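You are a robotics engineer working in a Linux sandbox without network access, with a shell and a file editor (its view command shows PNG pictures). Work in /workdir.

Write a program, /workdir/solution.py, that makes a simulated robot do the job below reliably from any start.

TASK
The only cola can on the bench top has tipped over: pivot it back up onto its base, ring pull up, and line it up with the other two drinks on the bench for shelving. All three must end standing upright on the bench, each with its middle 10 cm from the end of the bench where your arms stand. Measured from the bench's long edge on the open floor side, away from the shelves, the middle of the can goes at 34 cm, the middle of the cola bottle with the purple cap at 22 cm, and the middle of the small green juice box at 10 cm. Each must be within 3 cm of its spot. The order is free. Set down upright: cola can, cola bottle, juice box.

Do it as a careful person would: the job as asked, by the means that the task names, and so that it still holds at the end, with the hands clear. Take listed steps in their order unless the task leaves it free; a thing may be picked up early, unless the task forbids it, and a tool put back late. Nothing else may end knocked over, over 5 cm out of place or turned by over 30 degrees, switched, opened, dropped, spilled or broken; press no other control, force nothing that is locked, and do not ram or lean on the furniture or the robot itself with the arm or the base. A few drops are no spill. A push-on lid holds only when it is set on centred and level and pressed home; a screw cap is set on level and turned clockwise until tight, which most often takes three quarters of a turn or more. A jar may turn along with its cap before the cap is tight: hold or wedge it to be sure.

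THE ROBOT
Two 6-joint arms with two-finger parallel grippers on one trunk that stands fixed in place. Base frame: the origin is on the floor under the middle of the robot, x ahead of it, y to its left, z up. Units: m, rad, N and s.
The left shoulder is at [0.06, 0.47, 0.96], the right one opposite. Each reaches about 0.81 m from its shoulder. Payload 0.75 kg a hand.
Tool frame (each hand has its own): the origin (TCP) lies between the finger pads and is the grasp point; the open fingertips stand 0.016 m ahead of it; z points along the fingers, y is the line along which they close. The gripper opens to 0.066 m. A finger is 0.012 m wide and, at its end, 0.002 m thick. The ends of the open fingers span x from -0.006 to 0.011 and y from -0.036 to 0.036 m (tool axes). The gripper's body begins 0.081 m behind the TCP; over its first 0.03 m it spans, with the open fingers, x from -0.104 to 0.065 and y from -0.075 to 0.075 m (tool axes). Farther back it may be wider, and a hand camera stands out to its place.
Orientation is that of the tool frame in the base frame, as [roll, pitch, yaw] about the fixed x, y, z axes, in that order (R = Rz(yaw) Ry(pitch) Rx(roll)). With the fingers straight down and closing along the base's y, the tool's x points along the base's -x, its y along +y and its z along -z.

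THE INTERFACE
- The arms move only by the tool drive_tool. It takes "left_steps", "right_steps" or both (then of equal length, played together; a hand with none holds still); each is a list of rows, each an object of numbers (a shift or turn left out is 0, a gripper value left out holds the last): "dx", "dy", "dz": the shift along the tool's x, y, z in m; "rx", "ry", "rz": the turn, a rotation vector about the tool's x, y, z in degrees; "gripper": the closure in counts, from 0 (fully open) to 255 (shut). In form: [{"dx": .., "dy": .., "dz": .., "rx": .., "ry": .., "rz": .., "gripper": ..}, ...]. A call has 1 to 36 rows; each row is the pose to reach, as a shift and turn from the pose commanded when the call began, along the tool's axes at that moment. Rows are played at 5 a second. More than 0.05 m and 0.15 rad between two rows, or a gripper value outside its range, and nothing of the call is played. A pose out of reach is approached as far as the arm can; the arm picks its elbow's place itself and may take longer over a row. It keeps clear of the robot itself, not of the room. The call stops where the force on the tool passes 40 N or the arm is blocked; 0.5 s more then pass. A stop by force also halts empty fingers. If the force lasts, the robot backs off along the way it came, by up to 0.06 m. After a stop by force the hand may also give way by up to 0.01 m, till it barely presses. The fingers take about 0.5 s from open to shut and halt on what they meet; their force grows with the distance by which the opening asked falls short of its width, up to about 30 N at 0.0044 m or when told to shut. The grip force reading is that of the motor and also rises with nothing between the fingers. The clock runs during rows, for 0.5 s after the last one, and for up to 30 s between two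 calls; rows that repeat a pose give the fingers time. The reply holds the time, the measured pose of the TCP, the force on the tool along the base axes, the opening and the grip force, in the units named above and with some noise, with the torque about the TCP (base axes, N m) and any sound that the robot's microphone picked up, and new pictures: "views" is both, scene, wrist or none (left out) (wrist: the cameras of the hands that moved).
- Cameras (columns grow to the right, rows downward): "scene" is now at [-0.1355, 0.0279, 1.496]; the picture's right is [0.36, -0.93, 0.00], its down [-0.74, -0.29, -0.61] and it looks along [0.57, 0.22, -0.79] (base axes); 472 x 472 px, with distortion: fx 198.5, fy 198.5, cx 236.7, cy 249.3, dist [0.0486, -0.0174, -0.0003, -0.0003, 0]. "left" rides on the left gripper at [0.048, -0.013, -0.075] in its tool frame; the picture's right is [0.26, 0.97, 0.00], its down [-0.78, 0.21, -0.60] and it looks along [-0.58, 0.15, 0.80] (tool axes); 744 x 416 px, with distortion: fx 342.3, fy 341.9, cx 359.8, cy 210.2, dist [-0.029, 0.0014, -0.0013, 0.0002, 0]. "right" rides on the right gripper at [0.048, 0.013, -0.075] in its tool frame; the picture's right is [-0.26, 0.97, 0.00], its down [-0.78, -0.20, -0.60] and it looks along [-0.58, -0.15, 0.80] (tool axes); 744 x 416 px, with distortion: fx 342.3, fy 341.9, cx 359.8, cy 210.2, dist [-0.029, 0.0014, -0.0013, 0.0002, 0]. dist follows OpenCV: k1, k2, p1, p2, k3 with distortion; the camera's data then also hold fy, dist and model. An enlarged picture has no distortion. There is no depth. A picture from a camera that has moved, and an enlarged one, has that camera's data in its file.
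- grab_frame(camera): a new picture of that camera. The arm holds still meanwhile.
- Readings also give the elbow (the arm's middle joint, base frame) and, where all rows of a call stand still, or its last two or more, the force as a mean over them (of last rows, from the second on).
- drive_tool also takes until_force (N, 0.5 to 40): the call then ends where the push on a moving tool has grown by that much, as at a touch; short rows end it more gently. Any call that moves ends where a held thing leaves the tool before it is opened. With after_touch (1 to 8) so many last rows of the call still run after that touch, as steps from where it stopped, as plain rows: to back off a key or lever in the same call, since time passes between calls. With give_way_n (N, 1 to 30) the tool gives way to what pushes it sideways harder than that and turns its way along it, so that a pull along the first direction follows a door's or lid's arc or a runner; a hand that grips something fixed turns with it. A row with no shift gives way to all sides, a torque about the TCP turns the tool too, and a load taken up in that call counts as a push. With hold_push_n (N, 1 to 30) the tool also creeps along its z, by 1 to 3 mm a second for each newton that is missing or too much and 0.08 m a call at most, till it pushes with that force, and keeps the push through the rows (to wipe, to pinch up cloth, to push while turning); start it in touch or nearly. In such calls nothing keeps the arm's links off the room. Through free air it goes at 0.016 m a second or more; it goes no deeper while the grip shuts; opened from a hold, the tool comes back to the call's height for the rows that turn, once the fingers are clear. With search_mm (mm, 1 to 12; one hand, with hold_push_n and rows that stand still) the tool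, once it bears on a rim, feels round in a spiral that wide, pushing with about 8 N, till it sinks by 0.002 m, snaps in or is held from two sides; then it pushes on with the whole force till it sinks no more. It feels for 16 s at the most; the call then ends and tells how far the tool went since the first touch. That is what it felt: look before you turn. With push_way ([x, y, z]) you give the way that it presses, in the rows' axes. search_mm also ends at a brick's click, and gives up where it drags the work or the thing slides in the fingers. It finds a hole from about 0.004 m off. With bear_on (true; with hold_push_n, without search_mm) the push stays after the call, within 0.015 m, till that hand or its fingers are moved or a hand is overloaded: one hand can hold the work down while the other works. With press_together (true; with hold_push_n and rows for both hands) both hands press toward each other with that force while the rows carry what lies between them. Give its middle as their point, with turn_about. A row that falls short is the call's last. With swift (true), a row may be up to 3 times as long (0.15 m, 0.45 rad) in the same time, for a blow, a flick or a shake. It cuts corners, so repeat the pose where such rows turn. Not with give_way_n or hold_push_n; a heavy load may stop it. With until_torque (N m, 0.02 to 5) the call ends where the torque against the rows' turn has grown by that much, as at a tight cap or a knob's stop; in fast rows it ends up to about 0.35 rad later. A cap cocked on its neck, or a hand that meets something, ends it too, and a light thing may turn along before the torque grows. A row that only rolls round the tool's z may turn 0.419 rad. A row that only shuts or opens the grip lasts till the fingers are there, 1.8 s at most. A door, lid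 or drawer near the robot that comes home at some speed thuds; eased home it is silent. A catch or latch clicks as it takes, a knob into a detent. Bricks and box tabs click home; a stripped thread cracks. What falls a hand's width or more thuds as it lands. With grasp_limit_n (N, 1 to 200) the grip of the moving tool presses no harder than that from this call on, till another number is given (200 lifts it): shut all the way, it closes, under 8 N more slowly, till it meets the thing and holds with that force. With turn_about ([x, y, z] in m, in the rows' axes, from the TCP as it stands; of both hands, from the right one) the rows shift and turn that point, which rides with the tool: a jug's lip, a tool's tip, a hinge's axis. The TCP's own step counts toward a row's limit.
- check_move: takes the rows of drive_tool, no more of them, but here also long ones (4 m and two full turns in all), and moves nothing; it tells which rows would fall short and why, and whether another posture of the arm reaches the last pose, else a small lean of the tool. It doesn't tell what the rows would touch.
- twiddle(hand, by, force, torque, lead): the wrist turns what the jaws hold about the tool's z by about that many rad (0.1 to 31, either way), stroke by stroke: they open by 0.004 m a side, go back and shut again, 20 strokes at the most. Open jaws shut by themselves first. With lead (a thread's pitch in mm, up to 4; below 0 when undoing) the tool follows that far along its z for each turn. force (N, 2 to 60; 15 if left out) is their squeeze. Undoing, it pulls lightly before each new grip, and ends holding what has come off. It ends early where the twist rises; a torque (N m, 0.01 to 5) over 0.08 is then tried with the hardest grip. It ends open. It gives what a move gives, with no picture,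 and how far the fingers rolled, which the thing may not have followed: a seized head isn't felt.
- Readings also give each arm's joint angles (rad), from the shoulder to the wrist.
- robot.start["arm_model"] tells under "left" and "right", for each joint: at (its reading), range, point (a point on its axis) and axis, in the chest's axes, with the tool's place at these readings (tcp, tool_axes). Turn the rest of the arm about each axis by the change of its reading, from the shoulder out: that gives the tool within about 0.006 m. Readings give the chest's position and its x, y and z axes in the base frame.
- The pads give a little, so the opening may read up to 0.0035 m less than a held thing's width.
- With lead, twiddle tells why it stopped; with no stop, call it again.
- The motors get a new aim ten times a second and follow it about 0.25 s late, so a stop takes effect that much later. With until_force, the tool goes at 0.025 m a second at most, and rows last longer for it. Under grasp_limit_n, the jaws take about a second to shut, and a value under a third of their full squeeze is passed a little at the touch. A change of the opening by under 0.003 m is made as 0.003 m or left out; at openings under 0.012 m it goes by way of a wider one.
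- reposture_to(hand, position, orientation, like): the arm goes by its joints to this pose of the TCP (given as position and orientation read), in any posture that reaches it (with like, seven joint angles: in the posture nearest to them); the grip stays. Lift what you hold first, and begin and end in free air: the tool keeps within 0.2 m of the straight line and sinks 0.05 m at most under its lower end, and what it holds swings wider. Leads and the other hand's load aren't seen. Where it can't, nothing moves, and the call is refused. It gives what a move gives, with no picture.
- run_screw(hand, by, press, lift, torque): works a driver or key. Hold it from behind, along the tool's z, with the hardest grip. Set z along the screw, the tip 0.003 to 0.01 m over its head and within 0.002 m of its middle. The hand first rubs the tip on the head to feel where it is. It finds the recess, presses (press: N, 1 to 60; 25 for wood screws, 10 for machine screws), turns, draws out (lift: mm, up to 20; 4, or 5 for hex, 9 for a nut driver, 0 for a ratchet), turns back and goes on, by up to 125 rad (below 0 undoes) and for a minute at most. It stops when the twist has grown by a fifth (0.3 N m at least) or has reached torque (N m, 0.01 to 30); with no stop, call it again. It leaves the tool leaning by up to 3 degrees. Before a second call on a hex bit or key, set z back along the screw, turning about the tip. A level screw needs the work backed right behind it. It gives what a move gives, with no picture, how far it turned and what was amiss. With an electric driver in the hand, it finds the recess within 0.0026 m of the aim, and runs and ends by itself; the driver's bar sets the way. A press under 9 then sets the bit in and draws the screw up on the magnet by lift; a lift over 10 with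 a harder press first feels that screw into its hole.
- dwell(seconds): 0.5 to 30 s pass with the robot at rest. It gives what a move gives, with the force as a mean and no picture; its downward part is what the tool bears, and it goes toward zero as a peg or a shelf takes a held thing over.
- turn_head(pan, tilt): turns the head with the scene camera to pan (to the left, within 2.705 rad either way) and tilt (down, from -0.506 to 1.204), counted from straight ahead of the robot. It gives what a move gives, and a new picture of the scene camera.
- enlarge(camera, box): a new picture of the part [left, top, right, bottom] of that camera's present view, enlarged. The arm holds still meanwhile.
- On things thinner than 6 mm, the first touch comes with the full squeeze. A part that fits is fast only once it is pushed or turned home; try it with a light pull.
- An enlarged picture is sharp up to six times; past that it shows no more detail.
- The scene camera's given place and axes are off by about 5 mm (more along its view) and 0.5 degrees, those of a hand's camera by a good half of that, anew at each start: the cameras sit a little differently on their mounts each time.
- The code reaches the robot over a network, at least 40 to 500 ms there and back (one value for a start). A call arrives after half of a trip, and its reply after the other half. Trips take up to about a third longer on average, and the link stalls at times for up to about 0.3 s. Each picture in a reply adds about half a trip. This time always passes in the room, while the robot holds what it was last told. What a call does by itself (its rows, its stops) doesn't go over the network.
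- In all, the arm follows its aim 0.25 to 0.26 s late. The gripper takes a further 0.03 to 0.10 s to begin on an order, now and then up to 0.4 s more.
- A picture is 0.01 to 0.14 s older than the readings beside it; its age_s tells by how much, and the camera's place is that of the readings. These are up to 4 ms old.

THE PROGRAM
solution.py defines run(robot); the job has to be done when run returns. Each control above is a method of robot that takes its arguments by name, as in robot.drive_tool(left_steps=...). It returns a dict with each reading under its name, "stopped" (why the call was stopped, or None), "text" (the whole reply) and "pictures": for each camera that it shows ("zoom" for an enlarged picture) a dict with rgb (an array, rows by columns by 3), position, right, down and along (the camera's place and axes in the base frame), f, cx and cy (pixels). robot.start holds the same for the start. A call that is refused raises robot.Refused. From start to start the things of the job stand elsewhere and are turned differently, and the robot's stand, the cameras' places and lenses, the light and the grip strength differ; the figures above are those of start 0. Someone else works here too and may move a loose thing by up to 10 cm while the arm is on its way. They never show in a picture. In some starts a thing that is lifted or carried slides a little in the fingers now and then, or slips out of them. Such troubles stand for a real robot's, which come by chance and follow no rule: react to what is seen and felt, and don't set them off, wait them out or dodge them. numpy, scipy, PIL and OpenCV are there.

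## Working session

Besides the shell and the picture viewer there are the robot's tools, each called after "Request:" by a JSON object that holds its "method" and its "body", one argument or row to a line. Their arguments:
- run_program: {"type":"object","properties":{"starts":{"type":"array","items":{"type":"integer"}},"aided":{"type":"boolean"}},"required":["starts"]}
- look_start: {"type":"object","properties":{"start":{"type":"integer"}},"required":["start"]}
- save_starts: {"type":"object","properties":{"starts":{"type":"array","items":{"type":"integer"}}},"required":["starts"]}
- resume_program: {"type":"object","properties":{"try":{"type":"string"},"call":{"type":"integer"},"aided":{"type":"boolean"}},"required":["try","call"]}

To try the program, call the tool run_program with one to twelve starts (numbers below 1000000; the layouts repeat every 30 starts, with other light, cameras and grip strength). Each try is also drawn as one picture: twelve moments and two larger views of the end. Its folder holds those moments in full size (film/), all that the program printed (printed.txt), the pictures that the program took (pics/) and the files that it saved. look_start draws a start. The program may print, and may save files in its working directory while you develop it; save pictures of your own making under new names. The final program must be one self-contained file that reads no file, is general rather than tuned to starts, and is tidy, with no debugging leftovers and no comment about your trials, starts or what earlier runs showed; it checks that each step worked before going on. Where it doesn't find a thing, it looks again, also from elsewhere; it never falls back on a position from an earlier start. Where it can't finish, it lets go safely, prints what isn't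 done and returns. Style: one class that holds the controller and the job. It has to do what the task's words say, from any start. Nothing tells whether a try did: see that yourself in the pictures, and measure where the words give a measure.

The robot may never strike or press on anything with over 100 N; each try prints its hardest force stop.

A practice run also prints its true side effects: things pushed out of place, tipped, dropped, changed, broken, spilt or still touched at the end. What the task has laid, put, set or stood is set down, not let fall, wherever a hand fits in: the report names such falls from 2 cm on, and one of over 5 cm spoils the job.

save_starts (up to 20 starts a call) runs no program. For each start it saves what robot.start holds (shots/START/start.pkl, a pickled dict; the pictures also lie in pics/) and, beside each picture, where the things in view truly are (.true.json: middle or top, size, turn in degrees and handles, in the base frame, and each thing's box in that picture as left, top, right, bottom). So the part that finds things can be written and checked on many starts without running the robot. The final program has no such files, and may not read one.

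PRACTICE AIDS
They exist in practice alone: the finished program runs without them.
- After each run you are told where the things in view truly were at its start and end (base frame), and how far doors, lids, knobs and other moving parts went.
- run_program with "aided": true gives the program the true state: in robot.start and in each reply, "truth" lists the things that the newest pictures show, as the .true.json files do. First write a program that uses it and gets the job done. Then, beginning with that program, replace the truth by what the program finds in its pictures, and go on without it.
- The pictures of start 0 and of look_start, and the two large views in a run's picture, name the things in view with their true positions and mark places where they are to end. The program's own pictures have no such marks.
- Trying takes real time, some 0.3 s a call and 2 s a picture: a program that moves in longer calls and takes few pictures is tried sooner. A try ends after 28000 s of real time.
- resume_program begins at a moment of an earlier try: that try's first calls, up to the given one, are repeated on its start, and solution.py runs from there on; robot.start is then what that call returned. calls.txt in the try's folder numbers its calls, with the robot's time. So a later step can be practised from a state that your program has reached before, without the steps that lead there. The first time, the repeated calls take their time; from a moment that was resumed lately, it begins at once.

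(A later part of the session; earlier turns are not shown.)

View /workdir/runs/017_start15/film.png

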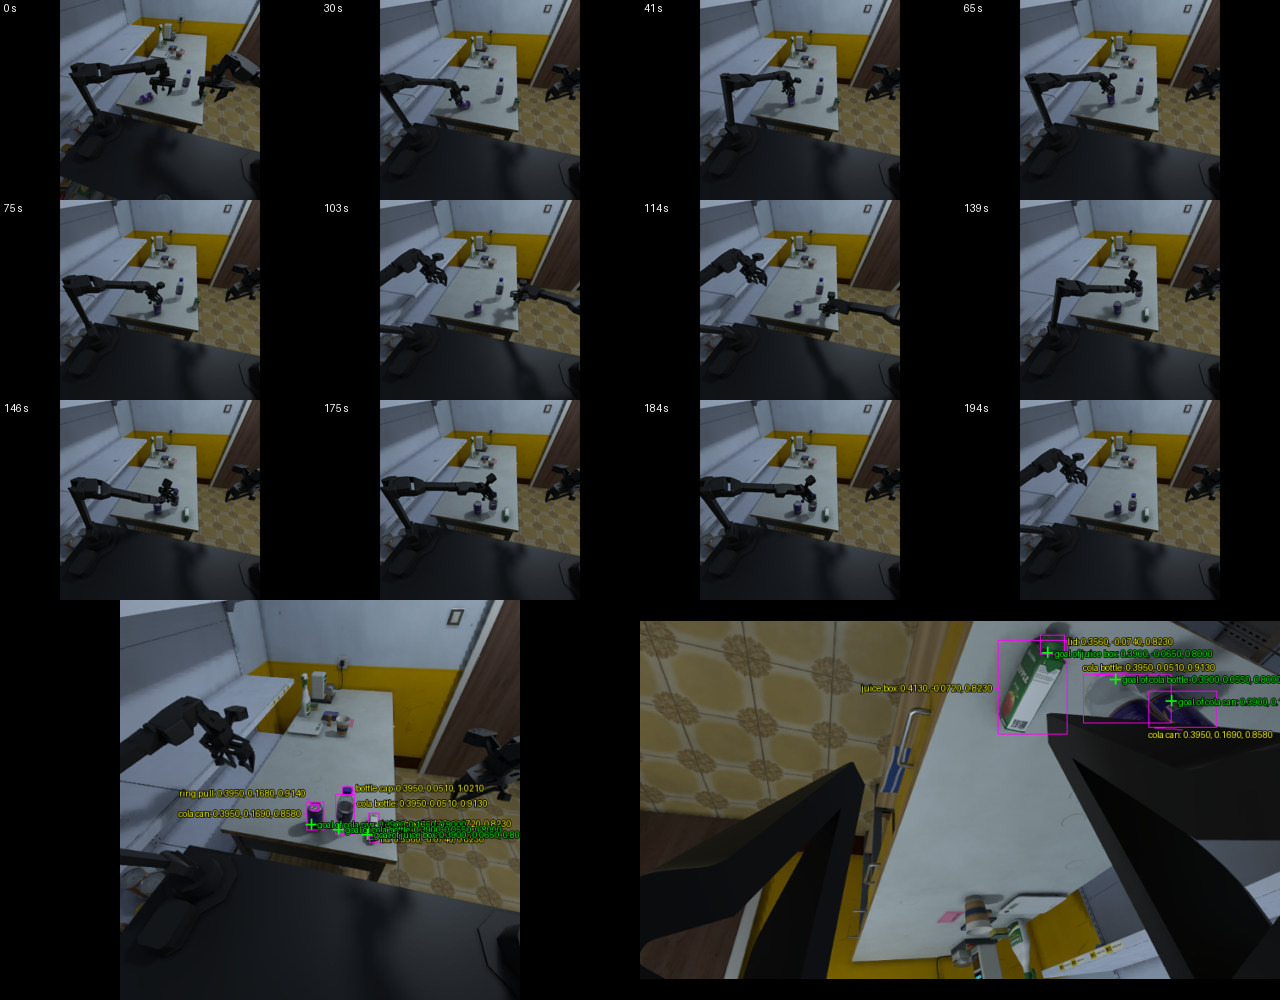

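```bash
cd /workdir && cat main.py
```

```text
"""Pivot the tipped cola can upright and line it up with the bottle and the juice box.

The scene camera finds the bench's corner and the drinks. Each grasp is steered by the
hand's camera. Both fit a small painted model of the drink to the edges in the picture.
After every step the arms stand back and the bench is surveyed again, till nothing is left to do.
"""
from itertools import product
from types import SimpleNamespace

import cv2
import numpy as np
from scipy.spatial.transform import Rotation

CAN, BOTTLE, BOX = "cola can", "cola bottle", "juice box"
UP = np.array([0.0, 0.0, 1.0])

# The spots as distances from the bench's near end and from its edge on the floor side.
SPOTS = {CAN: (0.10, 0.34), BOX: (0.10, 0.10), BOTTLE: (0.10, 0.22)}
SPOT_TOLERANCE = 0.016
MAX_STEPS = 24

BENCH_Z = 0.80
BENCH_WIDTH = 0.72
SHELF_GAP = 0.035
WORK_DEPTH = 0.60
WORK_MIDDLE = np.array([0.50, 0.17, 0.85])
WORK_RADIUS = 0.51
HEAD_POSES = [(0.22, 0.85), (-0.05, 0.70), (0.50, 1.00)]

# The arms: the readings of their six joints, and by how much (rad) each trails its aim.
# A rising shoulder trails more for each metre of the wrist's reach and each kilogram of load.
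JOINTS = [0, 1, 3, 4, 5, 6]
SHOULDER, WRIST = 1, 4
FRICTION_LEAD = np.array([0.003, 0.010, 0.008, 0.003, 0.004, 0.003])
LEAD_PER_METRE, LEAD_PER_KILO = 0.09, 0.04
# The wrist's reach up to which the shoulder can lift, and what each kilogram takes off it.
LIFT_REACH, REACH_PER_KILO = 0.66, 0.3
LEAST_WRIST_BEND = 0.25
ROW_RATE, MAX_ROWS = 5, 36
PARKING = {"left": (0.33, 0.38, -0.3), "right": (0.33, -0.25, 0.6)}
WRIST_LENGTH = 0.20
TRAVEL_Z, TRAVEL_LEAN, TRAVEL_REACH = 1.12, 0.6, 0.40
RISE = 0.035
LIFT = 0.013
# What a plan keeps to, from ample to tight: the room round the hand, the wrist's distance from the shoulder.
MARGINS = [(0.035, 0.53), (0.03, 0.55), (0.012, 0.56), (0.012, 0.585)]

# Paints, how each one shows in the feature pictures (purple, orange, green, dark)
# and how much it counts when a drink is sought by its colour.
CLEAR, PURPLE, LABEL, ORANGE, GREEN, PALE, BLACK = range(7)
LOOKS = np.array([[0, 0, 0, 0], [1, 0, 0, 1], [0.6, 0, 0, 1], [0, 1, 0, 0.4],
                  [0, 0, 1, 1], [0, 0, 0, 0.3], [0, 0, 0, 1.5]])
TINT = np.array([0, 1, 0.4, 0, 1, 0, 0], np.float32)

# Round shapes as rows of height, radius and the paint from there to the next row.
CAN_PROFILE = [(0, 0, PALE), (0, 0.025, PALE), (0.009, 0.0316, PURPLE), (0.0127, 0.033, ORANGE),
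               (0.0158, 0.033, PURPLE), (0.0962, 0.033, PURPLE), (0.102, 0.0312, ORANGE),
               (0.1046, 0.0302, PURPLE), (0.1105, 0.027, PALE), (0.115, 0.0272, PALE),
               (0.115, 0, PALE)]
BOTTLE_PROFILE = [(0, 0.025, CLEAR), (0.015, 0.033, CLEAR), (0.085, 0.0315, LABEL),
                  (0.140, 0.0315, CLEAR), (0.2087, 0.0146, PURPLE), (0.214, 0.0155, PURPLE),
                  (0.229, 0.0155, PURPLE), (0.229, 0, PURPLE)]
SPOUT_PROFILE = [(0.111, 0.0133, GREEN), (0.121, 0.0128, GREEN), (0.121, 0, GREEN)]
# The carton as rows of height, half length, half width and the paint of its narrow sides,
# and half of its outline, in shares of these lengths.
CARTON_PROFILE = [(0, 0, 0, GREEN), (0, 0.022, 0.0175, GREEN), (0.003, 0.0225, 0.0175, PALE),
                  (0.0975, 0.0225, 0.0175, GREEN), (0.1065, 0.0236, 0.0175, GREEN), (0.1065, 0, 0, GREEN)]
CARTON_OUTLINE = np.array([(1, -0.85), (1, 0.85), (0.83, 1), (-0.83, 1)])
# An open finger as rows of z, least x, greatest x and thickness (tool axes).
FINGER_PROFILE = [(-0.05, -0.015, 0.0205, 0.033), (0.015, -0.001, 0.0087, 0.0015)]
HALF_OPENING = 0.033
# The room that an open hand needs, as rows of z, least x, greatest x and half width.
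HAND_PROFILE = [(0.016, -0.006, 0.011, 0.036), (-0.017, -0.01, 0.016, 0.052), (-0.05, -0.02, 0.025, 0.068),
                (-0.06, -0.03, 0.065, 0.07), (-0.081, -0.104, 0.065, 0.075), (-0.111, -0.104, 0.065, 0.075),
                (-0.15, -0.05, 0.05, 0.05), (-0.20, -0.05, 0.05, 0.05)]

# How each drink is taken, lying or upright: where its grip point goes in the tool frame,
# the hand's leans, the stations of the approach (back, up), the slack of the last one
# along the tool's axes, the squeeze and the openings that tell of a good hold.
GRIPS = {
    (CAN, False): SimpleNamespace(pad=(-0.0005, 0, 0.010), leans=(0.0, 0.15, 0.3), force=18,
                                  stations=[(0.03, 0.09), (0.012, 0.03), (0.012, 0), (0, 0)],
                                  slack=(0.002, 0.003, 0.003), widths=(0.0535, 0.062)),
    (CAN, True): SimpleNamespace(pad=(0.0035, 0, 0.011), leans=(0.3, 0.0, 0.15, 0.45, 0.6, 0.75), force=18,
                                 stations=[(0.06, 0.06), (0.035, 0.02), (0.005, 0.016), (0, 0)],
                                 slack=(0.004, 0.004, 0.003), widths=(0.0535, 0.063)),
    (BOTTLE, True): SimpleNamespace(pad=(0.0035, 0, 0.003), leans=(0.9, 0.6, 0.8, 1.0, 1.1, 1.2, 1.4), force=18,
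                                    stations=[(0.10, 0.03), (0.045, 0.004), (0, 0)],
                                    slack=(0.004, 0.003, 0.005), widths=(0.025, 0.035)),
    (BOX, True): SimpleNamespace(pad=(0.003, 0, 0.004), leans=(0.5, 0.1, 0.3, 0.6, 0.7, 0.85, 1.0, 1.2), force=10,
                                 stations=[(0.10, 0.06), (0.06, 0.012), (0, 0)],
                                 slack=(0.005, 0.003, 0.005), widths=(0.024, 0.052)),
}


def turn(vector):
    return cv2.Rodrigues(np.asarray(vector, float))[0]


def turn_vector(matrix):
    return Rotation.from_matrix(matrix).as_rotvec()


def unit(vector):
    return vector / max(np.linalg.norm(vector), 1e-9)


def level(vector):
    return vector * (1 - UP)


def bearing(vector):
    return np.arctan2(vector[1], vector[0])


def hand_axes(heading, lean):
    """Fingers down, then swung up by lean toward the heading."""
    return turn(UP * heading) @ turn([0, -lean, 0]) @ np.diag([-1.0, 1.0, -1.0])


def round_mesh(profile, sides=32):
    """A mesh is a stack of rings of corners, with a paint for each face between them."""
    angles = np.linspace(0, 2 * np.pi, sides, endpoint=False)
    rings = [np.c_[r * np.cos(angles), r * np.sin(angles), np.full(sides, z)] for z, r, _ in profile]
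    return np.array(rings), np.array([[row[2]] * sides for row in profile[:-1]])


def carton_mesh():
    outline = np.r_[CARTON_OUTLINE, -CARTON_OUTLINE]
    rings = [np.c_[outline * (a, b), np.full(len(outline), z)] for z, a, b, _ in CARTON_PROFILE]
    return np.array(rings), np.array([[row[3], GREEN, GREEN, GREEN] * 2 for row in CARTON_PROFILE[:-1]])


def finger_mesh(side):
    rings = []
    for z, x0, x1, thickness in FINGER_PROFILE:
        y0, y1 = sorted((side * HALF_OPENING, side * (HALF_OPENING + thickness)))
        rings.append([(x1, y0, z), (x1, y1, z), (x0, y1, z), (x0, y0, z)])
    rings.append([np.mean(rings[-1], axis=0)] * 4)
    return np.array(rings), np.full((len(rings) - 1, 4), BLACK)


FINGERS = [finger_mesh(-1), finger_mesh(1)]
HAND_POINTS = np.array([(x, y, z) for z, x0, x1, half in HAND_PROFILE
                        for x in np.linspace(x0, x1, 2 + int((x1 - x0) / 0.03))
                        for y in np.linspace(-half, half, 2 + int(half / 0.015))])
# A drink's hull is a set of cylinders round its axis: from a height, to a height, radius.
DRINKS = {
    CAN: SimpleNamespace(meshes=[round_mesh(CAN_PROFILE)], paint=PURPLE, height=0.115, radius=0.033,
                         mass=0.33, grip_height=0.111, hull=[(0, 0.115, 0.033)]),
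    BOTTLE: SimpleNamespace(meshes=[round_mesh(BOTTLE_PROFILE)], paint=PURPLE, height=0.229, radius=0.033,
                            mass=0.55, grip_height=0.218, hull=[(0, 0.185, 0.033), (0.185, 0.229, 0.02)]),
    BOX: SimpleNamespace(meshes=[carton_mesh(), round_mesh(SPOUT_PROFILE)], paint=GREEN, height=0.121,
                         radius=0.029, mass=0.15, grip_height=0.080, hull=[(0, 0.121, 0.029)]),
}


class DrinkRow:
    """The controller and the job. A step that goes wrong raises RuntimeError and is planned anew."""

    def __init__(self, robot):
        self.robot = robot
        self.reading = robot.start
        self.arms = robot.start["arm_model"]
        self.chest = np.array(robot.start["chest position"])
        self.shoulders = {hand: self.chest + self.arms[hand]["point"][1] for hand in PARKING}
        self.lead = {hand: np.zeros(6) for hand in PARKING}
        self.mounts = {hand: (np.zeros(3), 0.0) for hand in PARKING}
        self.scene = None
        self.bench = None
        self.things = {}
        self.failures = dict.fromkeys(SPOTS, 0)

    # ---------------------------------------------------------------- pictures

    @staticmethod
    def project(view, points):
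        offset = np.asarray(points) - view["position"]
        depth = np.maximum(offset @ view["along"], 1e-3)
        x, y = offset @ view["right"] / depth, offset @ view["down"] / depth
        k1, k2, p1, p2, k3 = view.get("dist", np.zeros(5))
        r2 = np.minimum(x * x + y * y, 3.0)
        gain = 1 + r2 * (k1 + r2 * (k2 + r2 * k3))
        u = x * gain + 2 * p1 * x * y + p2 * (r2 + 2 * x * x)
        v = y * gain + p1 * (r2 + 2 * y * y) + 2 * p2 * x * y
        return np.stack([view["cx"] + view["f"] * u, view["cy"] + view.get("fy", view["f"]) * v], -1)

    @staticmethod
    def at_height(view, pixel, height):
        """Where the line of sight through a pixel comes down to a height (for lenses of low distortion)."""
        ray = (view["along"] + view["right"] * (pixel[0] - view["cx"]) / view["f"]
               + view["down"] * (pixel[1] - view["cy"]) / view.get("fy", view["f"]))
        return view["position"] + ray * (height - view["position"][2]) / min(ray[2], -1e-3)

    @staticmethod
    def develop(picture):
        """Adds white-balanced feature pictures and soft masks of the drinks' colours."""
        image = cv2.GaussianBlur(picture["rgb"].astype(np.float32), (0, 0), 0.9)
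        some = image[::4, ::4].reshape(-1, 3)
        low, high = some.min(1), some.max(1)
        neutral = some[(low > 0.7 * high) & (low >= np.percentile(low, 60))]
        grey = np.maximum(np.median(neutral if len(neutral) else some, axis=0), 1)
        red, green, blue = np.moveaxis(image / grey, 2, 0)
        light = (red + green + blue) / 3 + 0.15
        features = np.dstack([
            np.clip(2.2 * (blue - green - 0.5 * np.abs(red - green - 0.25 * (blue - green))) / light, 0, 1),
            np.clip(2.2 * (red - blue) / light, 0, 1),
            np.clip(4.0 * (green - np.maximum(red, blue)) / light, 0, 1),
            -np.sqrt(np.minimum(red, green))]).astype(np.float32)
        masks = np.clip((features - 0.15) / 0.3, 0, 1)
        return dict(picture, features=features, blue=blue, hidden=np.zeros(blue.shape, bool),
                    masks={PURPLE: masks[..., 0], GREEN: masks[..., 2]})

    def zoom(self, point, radius):
        """An enlarged picture of the scene camera round a point."""
        half = radius * self.scene["f"] / ((point - self.scene["position"]) @ self.scene["along"])
        middle = np.clip(self.project(self.scene, point), half, np.array(self.scene["rgb"].shape[1::-1]) - half)
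        box = np.r_[middle - half, middle + half].astype(int).tolist()
        return self.develop(self.call("enlarge", camera="scene", box=box)["pictures"]["zoom"])

    def hand_view(self, hand):
        """A picture of an open hand's camera, with the camera's place corrected by the fingers in it."""
        view = self.develop(self.call("grab_frame", camera=hand)["pictures"][hand])
        position, axes = self.pose(hand)
        self.mounts[hand] = max(self.mounts[hand], self.fit_fingers(view, position, axes), key=lambda fit: fit[1])
        view["position"] = view["position"] - axes @ self.mounts[hand][0]
        view["hidden"] = self.outline(view, FINGERS, position, axes)
        return view

    def facing(self, view, mesh, place, axes):
        """Pixels of a mesh's corners, and its faces' paints with those turned away cleared."""
        rings, paints = mesh
        pixels = self.project(view, place + rings @ axes.T)
        beside = np.roll(pixels, -1, 1)
        a, b = beside[1:] - pixels[:-1], pixels[1:] - beside[:-1]
        return pixels, np.where(a[..., 0] * b[..., 1] < a[..., 1] * b[..., 0], paints, CLEAR)

    def render(self, view, meshes, place, axes):
        canvas = np.zeros(view["blue"].shape, np.uint8)
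        for mesh in meshes:
            pixels, shown = self.facing(view, mesh, place, axes)
            pixels = np.round(np.clip(pixels, -5e3, 5e3) * 16).astype(np.int32)
            beside = np.roll(pixels, -1, 1)
            quads = np.stack([pixels[:-1], beside[:-1], beside[1:], pixels[1:]], 2)
            for quad, paint in zip(quads[shown != CLEAR], shown[shown != CLEAR]):
                cv2.fillConvexPoly(canvas, quad, int(paint), shift=4)
        return canvas

    def outline(self, view, meshes, place, axes):
        return cv2.dilate(self.render(view, meshes, place, axes), np.ones((7, 7))) > 0

    def edges(self, view, meshes, place, axes):
        """Points along the model's visible paint borders, their normals and the expected contrast."""
        lines = []
        for mesh in meshes:
            rings, shown = mesh[0], self.facing(view, mesh, place, axes)[1]
            padded = np.pad(shown, ((1, 1), (0, 0)))
            for start, end, left, right in ((rings, np.roll(rings, -1, 1), padded[1:], padded[:-1]),
                                            (rings[:-1], rings[1:], np.roll(shown, 1, 1), shown)):
                lines.append(np.concatenate([start, end, LOOKS[left] - LOOKS[right]], 2)[left != right])
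        start, end, contrast = np.split(np.concatenate(lines), [3, 6], 1)
        ends = self.project(view, place + np.stack([start, end]) @ axes.T)
        along = (ends[1] - ends[0]) * (np.abs(ends).max((0, 2)) < 4 * max(view["blue"].shape))[:, None]
        length = np.linalg.norm(along, axis=1) + 1e-6
        total = np.cumsum(length)
        marks = np.arange(1.0, length.sum() - 1, max(2.0, length.sum() / 500))
        line = np.searchsorted(total, marks)
        points = end[line] + (start - end)[line] * ((total[line] - marks) / length[line])[:, None]
        normals = (along[:, ::-1] * [1, -1] / length[:, None])[line]
        pixels = np.round(self.project(view, place + points @ axes.T)).astype(int)
        keep = ((pixels > 3) & (pixels < np.array(view["blue"].shape[::-1]) - 4)).all(1)
        keep[keep] = ~view["hidden"][pixels[keep, 1], pixels[keep, 0]]
        return points[keep], normals[keep], contrast[line][keep]

    def fit_edges(self, view, meshes, place, axes, anchor, spread, widths):
        """Shifts a model and turns it about its anchor till its borders lie on the picture's edges.

        spread is the doubt in the six figures of the given pose, widths are the search widths
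        in pixels, one for each round. Returns the pose and the share of the borders seen.
        """
        centre, change, support = place + axes @ anchor, np.zeros(6), 0.0
< truncated lines 283-598 >
...lf.reading[hand + "_opening"]

    # ---------------------------------------------------------------- planning

    @staticmethod
    def parked(hand):
        x, y, heading = PARKING[hand]
        return np.array([x, y, TRAVEL_Z]), hand_axes(heading, 0.3)

    def hover(self, hand, position, axes):
        """A pose above all drinks, near a given one. To be within reach, it leans outward and draws back."""
        outward = self.outward(hand, position)
        more = max(TRAVEL_LEAN - np.arccos(np.clip(-axes[2, 2], -1, 1)), 0)
        axes = turn(more * np.cross(unit(outward), UP)) @ axes
        beyond = max(self.wrist_reach(hand, position, axes) - TRAVEL_REACH, 0)
        return level(position) - beyond * unit(outward) + UP * TRAVEL_Z, axes

    def way_home(self, hand, position, axes):
        return [self.hover(hand, position, axes), self.parked(hand)]

    @staticmethod
    def station(thing, axes, back, up):
        """The tool's pose that far behind and above the one where it grips a thing."""
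        ahead = unit(np.cross(axes[:, 1], UP))
        return thing.grip - axes @ GRIPS[thing.name, thing.upright].pad - back * ahead + up * UP, axes

    def rolling_up(self, thing):
        """The poses of a lying drink as it rolls up over the rim of its base."""
        corners = DRINKS[thing.name].meshes[0][0].reshape(-1, 3)
        steps = 18
        rise = turn(unit(np.cross(thing.axes[:, 2], UP)) * np.pi / 2 / steps)
        poses = [thing]
        for _ in range(steps):
            points = thing.place + corners @ thing.axes.T
            rim = points[np.argmin((points @ rise.T)[:, 2])]
            thing = self.thing(thing.name, rim + rise @ (thing.place - rim), rise @ thing.axes)
            poses.append(thing)
        return poses

    def routes(self, thing, goal):
        """Courses of a drink from where it stands to a goal: straight, and bent to either side."""
        shift = level(goal - thing.place)
        side = np.cross(UP, unit(shift))
        yield 0, [thing, self.thing(thing.name, thing.place + shift, thing.axes)]
        for aside in (0.04, -0.04, 0.09, -0.09, 0.14, -0.14):
            places = thing.place + np.array([0 * side, aside * side, aside * side + shift, shift])
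            if min(map(self.bench_margin, places[1:3])) > 0.05:
                yield abs(aside), [self.thing(thing.name, place, thing.axes) for place in places]

    def room(self, points, but):
        """The least distance of some points from the shelves and from all drinks but one."""
        least = BENCH_WIDTH + SHELF_GAP - self.from_edges(points)[:, 1].max()
        for thing in self.things.values():
            if thing.name != but:
                x, y, z = ((points - thing.place) @ thing.axes).T
                for low, high, radius in DRINKS[thing.name].hull:
                    beside, beyond = np.hypot(x, y) - radius, np.maximum(low - z, z - high)
                    least = min(least, np.hypot(np.maximum(beside, 0), np.maximum(beyond, 0)).min())
        return least

    def room_along(self, points, path, but):
        poses = [path[0], *self.between(path, 0.02, 0.2)]
        return self.room(np.concatenate([place + points @ axes.T for place, axes in poses]), but)

    def reaches(self, hand, path, reach):
        """Whether the arm can follow a path without stretching out or straightening its wrist."""
        wrists = np.array([position - WRIST_LENGTH * axes[:, 2] for position, axes in path])
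        if np.linalg.norm(wrists - self.shoulders[hand], axis=1).max() > reach:
            return False
        joints = self.joints(hand)
        for position, axes in self.between([self.pose(hand), *path], 0.06, 0.2):
            joints, reached = self.inverse(hand, position, axes, joints)
            if not reached or joints[WRIST] < LEAST_WRIST_BEND:
                return False
        return True

    def holds(self, course):
        """The ways to take a drink for a course: how awkward each is, the hand and its axes."""
        thing = course[0]
        leans = GRIPS[thing.name, thing.upright].leans
        for hand in PARKING:
            easiest = bearing(self.outward(hand, (thing.grip + course[-1].grip) / 2))
            if not thing.upright:
                headings = [bearing(-thing.axes[:, 2])]
            elif thing.name == BOX:
                headings = bearing(thing.axes[:, 0]) + np.arange(4) * np.pi / 2
            else:
                headings = easiest + np.arange(-5, 6) * 0.22
            stretch = np.linalg.norm(self.outward(hand, thing.grip))
            for heading, lean in product(headings, leans):
                askew = np.arccos(np.cos(heading - easiest))
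                yield askew + abs(lean - leans[0]) + 3 * stretch, hand, hand_axes(heading, lean)

    def plan(self, thing, goal, room, reach):
        """The easiest way to stand a lying drink up, or to carry an upright one to a goal, or None."""
        if (thing.name, thing.upright) not in GRIPS:
            return None
        drink, grip = DRINKS[thing.name], GRIPS[thing.name, thing.upright]
        body = round_mesh([(z, drink.radius, CLEAR) for z in np.linspace(0, drink.hull[0][1], 4)], 12)[0]
        options = []
        for detour, course in self.routes(thing, goal) if thing.upright else [(0, self.rolling_up(thing))]:
            swept = [(pose.place, pose.axes) for pose in course]
            if (self.room_along(body.reshape(-1, 3), swept, thing.name) >= room
                    and self.bench_margin(course[-1].place) > drink.radius):
                options += [(10 * detour + effort, hand, axes, course) for effort, hand, axes in self.holds(course)]
        for _, hand, axes, course in sorted(options, key=lambda option: option[0]):
            path = [self.station(thing, axes, back, up) for back, up in grip.stations]
            shifts = [pose.grip - thing.grip for pose in course]
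            path = [self.hover(hand, *path[0]), *path, *((path[-1][0] + shift, axes) for shift in shifts)]
            path += [(path[-1][0] + UP * RISE, axes), *self.way_home(hand, *path[-1])]
            if self.room_along(HAND_POINTS, path[:-1], thing.name) >= room and self.reaches(hand, path, reach):
                return SimpleNamespace(thing=thing, hand=hand, axes=axes, grip=grip, hover=path[0], shifts=shifts)
        return None

    def spot(self, name):
        return self.on_bench(SPOTS[name])

    def off_spot(self, thing):
        return not thing.upright or np.linalg.norm(level(thing.middle - self.spot(thing.name))) > SPOT_TOLERANCE

    def misplaced(self):
        """The drinks in sight that don't stand on their spots, those that gave the least trouble first."""
        things = [self.things[name] for name in sorted(SPOTS, key=self.failures.get) if name in self.things]
        return [thing for thing in things if self.off_spot(thing)]

    def plans(self):
        """Plans for the next step, the best first, with None for each one that can't be made."""
        for margins, thing in product(MARGINS, self.misplaced()):
            yield self.plan(thing, self.spot(thing.name), *margins)
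        for thing in sorted(self.things.values(), key=lambda thing: not self.off_spot(thing)):
            if thing.upright:
                yield self.sidestep(thing)

    def sidestep(self, thing):
        """A plan that takes a drink to a free place from which the job can go on, or None."""
        places = [self.on_bench(at) for at in product((0.08, 0.18, 0.28), (0.07, 0.18, 0.29, 0.4, 0.51))]
        misplaced = [other.name for other in self.misplaced()]
        for place in sorted(places, key=lambda place: np.linalg.norm(place - thing.place))[:8]:
            if plan := self.plan(thing, place, *MARGINS[-1]):
                self.things[thing.name] = self.thing(thing.name, place, thing.axes)
                helps = any(self.plan(self.things[name], self.spot(name), *MARGINS[1]) for name in misplaced)
                self.things[thing.name] = thing
                if helps:
                    return plan
        return None

    # ---------------------------------------------------------------- handling

    @staticmethod
    def squared(axes, thing):
        """The hand's axes, turned as little as will make the jaws close squarely on a thing."""
        closing = axes[:, 1] @ thing.axes * (1 - UP)
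        if thing.name == BOX:
            closing *= np.abs(closing) == np.abs(closing).max()
        return turn(np.cross(axes[:, 1], thing.axes @ unit(closing))) @ axes

    def look_closely(self, hand, thing, reach):
        view = self.hand_view(hand)
        seen = self.fit_near(view, thing, reach)
        self.note('near', hand, (seen.grip - thing.grip) * 1e3, np.degrees(turn_vector(seen.axes @ thing.axes.T)), 'tool', (seen.grip - self.pose(hand)[0]) @ self.pose(hand)[1] * 1e3, 'mount', self.mounts[hand][0] * 1e3, self.mounts[hand][1], fit=seen, view=view)  #D
        if seen.support < 0.4 or np.linalg.norm(seen.grip - thing.grip) > 1.5 * reach:
            raise RuntimeError(f"the {hand} hand's camera doesn't show the {thing.name} where it was")
        return seen

    def take(self, plan):
        """Brings the open hand round a drink, station by station by its camera, and grips it."""
        hand, thing, axes, grip = plan.hand, plan.thing, plan.axes, plan.grip
        self.drive(hand, [plan.hover], 0.15)
        self.check_unmoved(self.things)
        reach, slack = 0.035, 0.01
        for back, up in grip.stations + grip.stations[-1:] * 4:
            self.settle(hand, *self.station(thing, axes, back, up), slack)
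            self.check_unmoved(name for name in self.things if name != thing.name)
            thing = self.look_closely(hand, thing, reach)
            axes = self.squared(axes, thing)
            reach, slack = 0.012, 0.7 * np.array(grip.slack)
            position, now = self.pose(hand)
            if (np.abs((thing.grip - position) @ now - grip.pad) < grip.slack).all():
                break
        else:
            raise RuntimeError(f"the {hand} hand did not get round the {thing.name}")
        self.grip(hand, 255, grip.force)
        self.check_held(plan)

    def holding(self, plan):
        narrowest, widest = plan.grip.widths
        return narrowest < self.reading[plan.hand + "_opening"] < widest

    def check_held(self, plan):
        if not self.holding(plan):
            raise RuntimeError(f"the {plan.thing.name} is not held as it should be")

    def pivot(self, plan):
        """Raises the can's top along an arc. It swivels between the fingertips while its base stays down."""
        start, axes = self.pose(plan.hand)
        sinking = np.linspace(0, 0.002, len(plan.shifts))
        path = [(start + shift - UP * sink, axes) for shift, sink in zip(plan.shifts, sinking)]
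        for part in (path[1:7], path[7:12], path[12:]):
            self.drive(plan.hand, part, 0.04)
            self.note('pivot', peek=True)  #D
            self.check_held(plan)
        self.set_down(plan.hand, path[-1][0][2])

    def carry(self, plan):
        """Carries a drink just above the bench, so that it can't fall far.

        While it is too far out for the shoulder to lift, the hand bears most of its weight and slides it.
        """
        hand, load = plan.hand, DRINKS[plan.thing.name].mass
        start, axes = self.pose(hand)
        place, lift = start, 0.0
        for onward, _ in self.between([(start + shift, axes) for shift in plan.shifts], 0.05, 1):
            if not lift and self.wrist_reach(hand, place, axes) < LIFT_REACH - REACH_PER_KILO * load:
                lift = LIFT
                self.settle(hand, place + UP * lift, axes, 0.006, load)
                self.note('lifted', peek=True)  #D
                self.check_held(plan)
            place = onward
            self.drive(hand, [(place + UP * lift, axes)], 0.05, load)
            self.note('carried', peek=True)  #D
            self.check_held(plan)
        self.set_down(hand, start[2])

    def set_down(self, hand, height):
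        """Lowers the hand to about a height, till the bench bears what it holds, then eases off."""
        place, axes = self.pose(hand)
        step, pressed = 0.004, 0.0
        for _ in range(12):
            above = self.pose(hand)[0][2] - height
            if above < -2 * step or pressed > (2 if above < step else 5) * step:
                break
            place[2] = height + min(above - step, 0)
            short = self.drive(hand, [(place, axes)], 0.02)[2]
            pressed = pressed + short if short > step / 2 else 0.0
        self.rise(hand, pressed / 4)
        self.note('down', peek=True)  #D

    def rise(self, hand, height):
        position, axes = self.pose(hand)
        self.drive(hand, [(position + UP * height, axes)], 0.05)

    def park(self, hand):
        """Takes the hand out of the scene camera's way."""
        if np.linalg.norm(self.pose(hand)[0] - self.parked(hand)[0]) > 0.03:
            self.drive(hand, self.way_home(hand, *self.pose(hand)), 0.15)

    def perform(self, plan):
        """Carries out a plan. Whatever happens, the drink is put down before the hand opens."""
        try:
            self.take(plan)
            height = self.pose(plan.hand)[0][2]
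            try:
                if plan.thing.upright:
                    self.carry(plan)
                else:
                    self.pivot(plan)
            except RuntimeError:
                if self.reading[plan.hand + "_opening"] > 0.01:
                    self.set_down(plan.hand, height)
                raise
        finally:
            self.grip(plan.hand, 0, plan.grip.force)
            self.rise(plan.hand, RISE)

    # ---------------------------------------------------------------- the job

    def work(self):
        for steps_left in reversed(range(MAX_STEPS)):
            plan = None
            try:
                for hand in PARKING:
                    self.park(hand)
                self.survey()
                if not steps_left or not self.misplaced() or not (plan := next(filter(None, self.plans()), None)):
                    break
                self.note('PLAN', plan.thing.name, plan.hand, 'heading', bearing(np.cross(plan.axes[:, 1], UP)), 'lean', np.arccos(min(1, -plan.axes[2, 2])), plan.shifts[1] * 1e3, plan.shifts[-1] * 1e3)  #D
                self.perform(plan)
            except RuntimeError as trouble:
                print(f"Looking again, as {trouble}")
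                self.note('TROUBLE', trouble)  #D
                if plan:
                    self.failures[plan.thing.name] += 1
        self.report()

    def report(self):
        undone = [f"the {name} was not found" for name in self.unseen()]
        undone += [f"the {thing.name} is not {'on its spot' if thing.upright else 'upright'}"
                   for thing in self.misplaced()]
        print(f"Not done: {'; '.join(undone)}." if undone else "Done: all three drinks stand on their spots.")


def run(robot):
    DrinkRow(robot).work()
```

```bash
cd /workdir && cat dev.py build.py ed.py vt.py && ls runs | tail -40
```

```text
import pickle, time, traceback
np.set_printoptions(precision=1, suppress=True, linewidth=250)
def _truth(rep):
    t = rep.get('truth', [])
    if isinstance(t, dict): t = t['things']
    return {a['name']: a for a in t}
class Dev(DrinkRow):
    def __init__(s, robot):
        super().__init__(robot); s.log = [('start', {}, robot.start)]; s.out = open('out.txt', 'w'); s.fits = []
        s.T = _truth(robot.start); s.aided = bool(s.T)
    def call(s, control, **a):
        r = super().call(control, **a); s.log.append((control, a, r))
        for n, t in _truth(r).items():
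            o = s.T.get(n); s.T[n] = t
            if n in SPOTS and (o is None or np.abs(np.subtract(o['centre'], t['centre'])).max() > 0.0005 or o['tilt'] != t['tilt']):
                print('      TRUE', n, np.array(t['centre']) * 1e3, 'yaw', t['yaw'], 'tilt', t['tilt'], file=s.out)
        if 'sound' in r.get('text', '') or 'heard' in r.get('text', ''):
            print('      SOUND', [l for l in r['text'].splitlines() if 'sound' in l or 'heard' in l], file=s.out)
        return r
    def note(s, *a, rough=None, fit=None, view=None, peek=False):
        a = ['%.2f' % x if isinstance(x, (float, np.floating)) else x for x in a]
        if rough: a += ['rough %.2f %.2f' % (rough.support, rough.cover), rough.upright]
        if fit:
            a += ['fit %.2f %.2f' % (fit.support, fit.cover)]
            if rough: a += [fit.upright, s.from_edges(fit.middle) * 1e3]
            s.fits.append((len(s.log) - 1, a[0], fit.name, fit.place, fit.axes, view['position'], fit.support, fit.cover))
        print(len(s.log) - 1, s.reading['time_s'], *a, file=s.out)
        if peek and s.aided: s.call('grab_frame', camera='scene')
def run(robot):
    d = Dev(robot)
    try: d.work()
    finally:
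        d.out.close(); pickle.dump((d.log, d.fits), open('log.pkl', 'wb'))
import sys
src=open('main.py').read()
if sys.argv[1]=='dev': src+=open('dev.py').read()
else: src=''.join(l for l in src.splitlines(True) if not l.rstrip().endswith('#D'))
open('solution.py','w').write(src)
class Ed:
    def __init__(s,f='main.py'): s.f=f; s.t=open(f).read()
    def rep(s,a,b):
        assert s.t.count(a)==1,(s.t.count(a),a); s.t=s.t.replace(a,b)
    def span(s,a,b,new):
        assert s.t.count(a)==1,(s.t.count(a),a); i=s.t.index(a); j=s.t.index(b,i+1); s.t=s.t[:i]+new+s.t[j:]
    def save(s): open(s.f,'w').write(s.t)
import pickle,glob,sys,time,json
import numpy as np,cv2
exec(open('main.py').read())
np.set_printoptions(precision=2,suppress=True,linewidth=200)
DrinkRow.note=lambda *a,**k:None
def make(start): return DrinkRow(SimpleNamespace(start=start))
v=make(pickle.load(open('shots/0/start.pkl','rb')))
def pose(r,h): return np.array(r[h+'_position']),Rotation.from_euler('xyz',r[h+'_orientation']).as_matrix()
def draw(view,meshes,place,axes,sc=1,box=None,gain=1.5,text=''):
    im=np.clip(view['rgb'][:,:,::-1]*gain,0,255).astype(np.uint8)
    P=v.edges(view,meshes,place,axes)[0]; q=v.project(view,place+P@axes.T)
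    if box is not None:
        c=(q.min(0)+q.max(0))/2 if len(q) else np.array([236,200]); s=(q.max(0)-q.min(0)).max()*1.25+10 if len(q) else 400
        sc=box/s; M=np.array([[sc,0,box/2-sc*c[0]],[0,sc,box/2-sc*c[1]]]); im=cv2.warpAffine(im,M,(box,box),flags=cv2.INTER_CUBIC); q=q*sc+M[:,2]
    for a in q: cv2.circle(im,(int(a[0]*16),int(a[1]*16)),10,(0,0,255),-1,cv2.LINE_AA,4)
    cv2.putText(im,text,(3,14),0,.5,(0,0,0),3);cv2.putText(im,text,(3,14),0,.5,(0,255,255),1)
    return im
def sheet(ims,cols,out='v/a.png'):
    h=max(i.shape[0] for i in ims); w=max(i.shape[1] for i in ims)
    M=np.zeros((-(-len(ims)//cols)*h,cols*w,3),np.uint8)
    for k,i in enumerate(ims): M[k//cols*h:k//cols*h+i.shape[0],k%cols*w:k%cols*w+i.shape[1]]=i
    cv2.imwrite(out,M)
def truth(rep):
    t=rep.get('truth',[])
    if isinstance(t,dict): t=t['things']
    return {a['name']:a for a in t}
def true_thing(T,n):
    t=T[n]; ax=turn(UP*np.radians(t['yaw']))
    if t['tilt']>45: ax=turn(UP*np.radians(t['yaw']+90))@turn([0,np.pi/2,0])
    return v.thing(n,np.array(t['centre'])-ax[:,2]*t['size'][2]/2,ax)
def layout(s):
    T={}
    for c in ['left','right','scene']:
        for t in json.load(open(f'shots/{s}/pics/000_{c}.true.json'))['things']: T[t['name']]=t
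    return T
006_start0
006_start7
007_start12
007_start21
007_start3
007_start7
007_start8
008_start0
008_start12
009_start0
009_start1
009_start10
009_start15
009_start16
009_start2
009_start22
009_start23
009_start26
009_start27
009_start4
009_start9
010_start0
010_start9
011_start0
011_start2
011_start7
011_start9
012_start2
012_start7
013_start2
014_start2
014_start7
015_start2
016_start2
017_start15
017_start16
017_start19
017_start2
017_start23
017_start7
```

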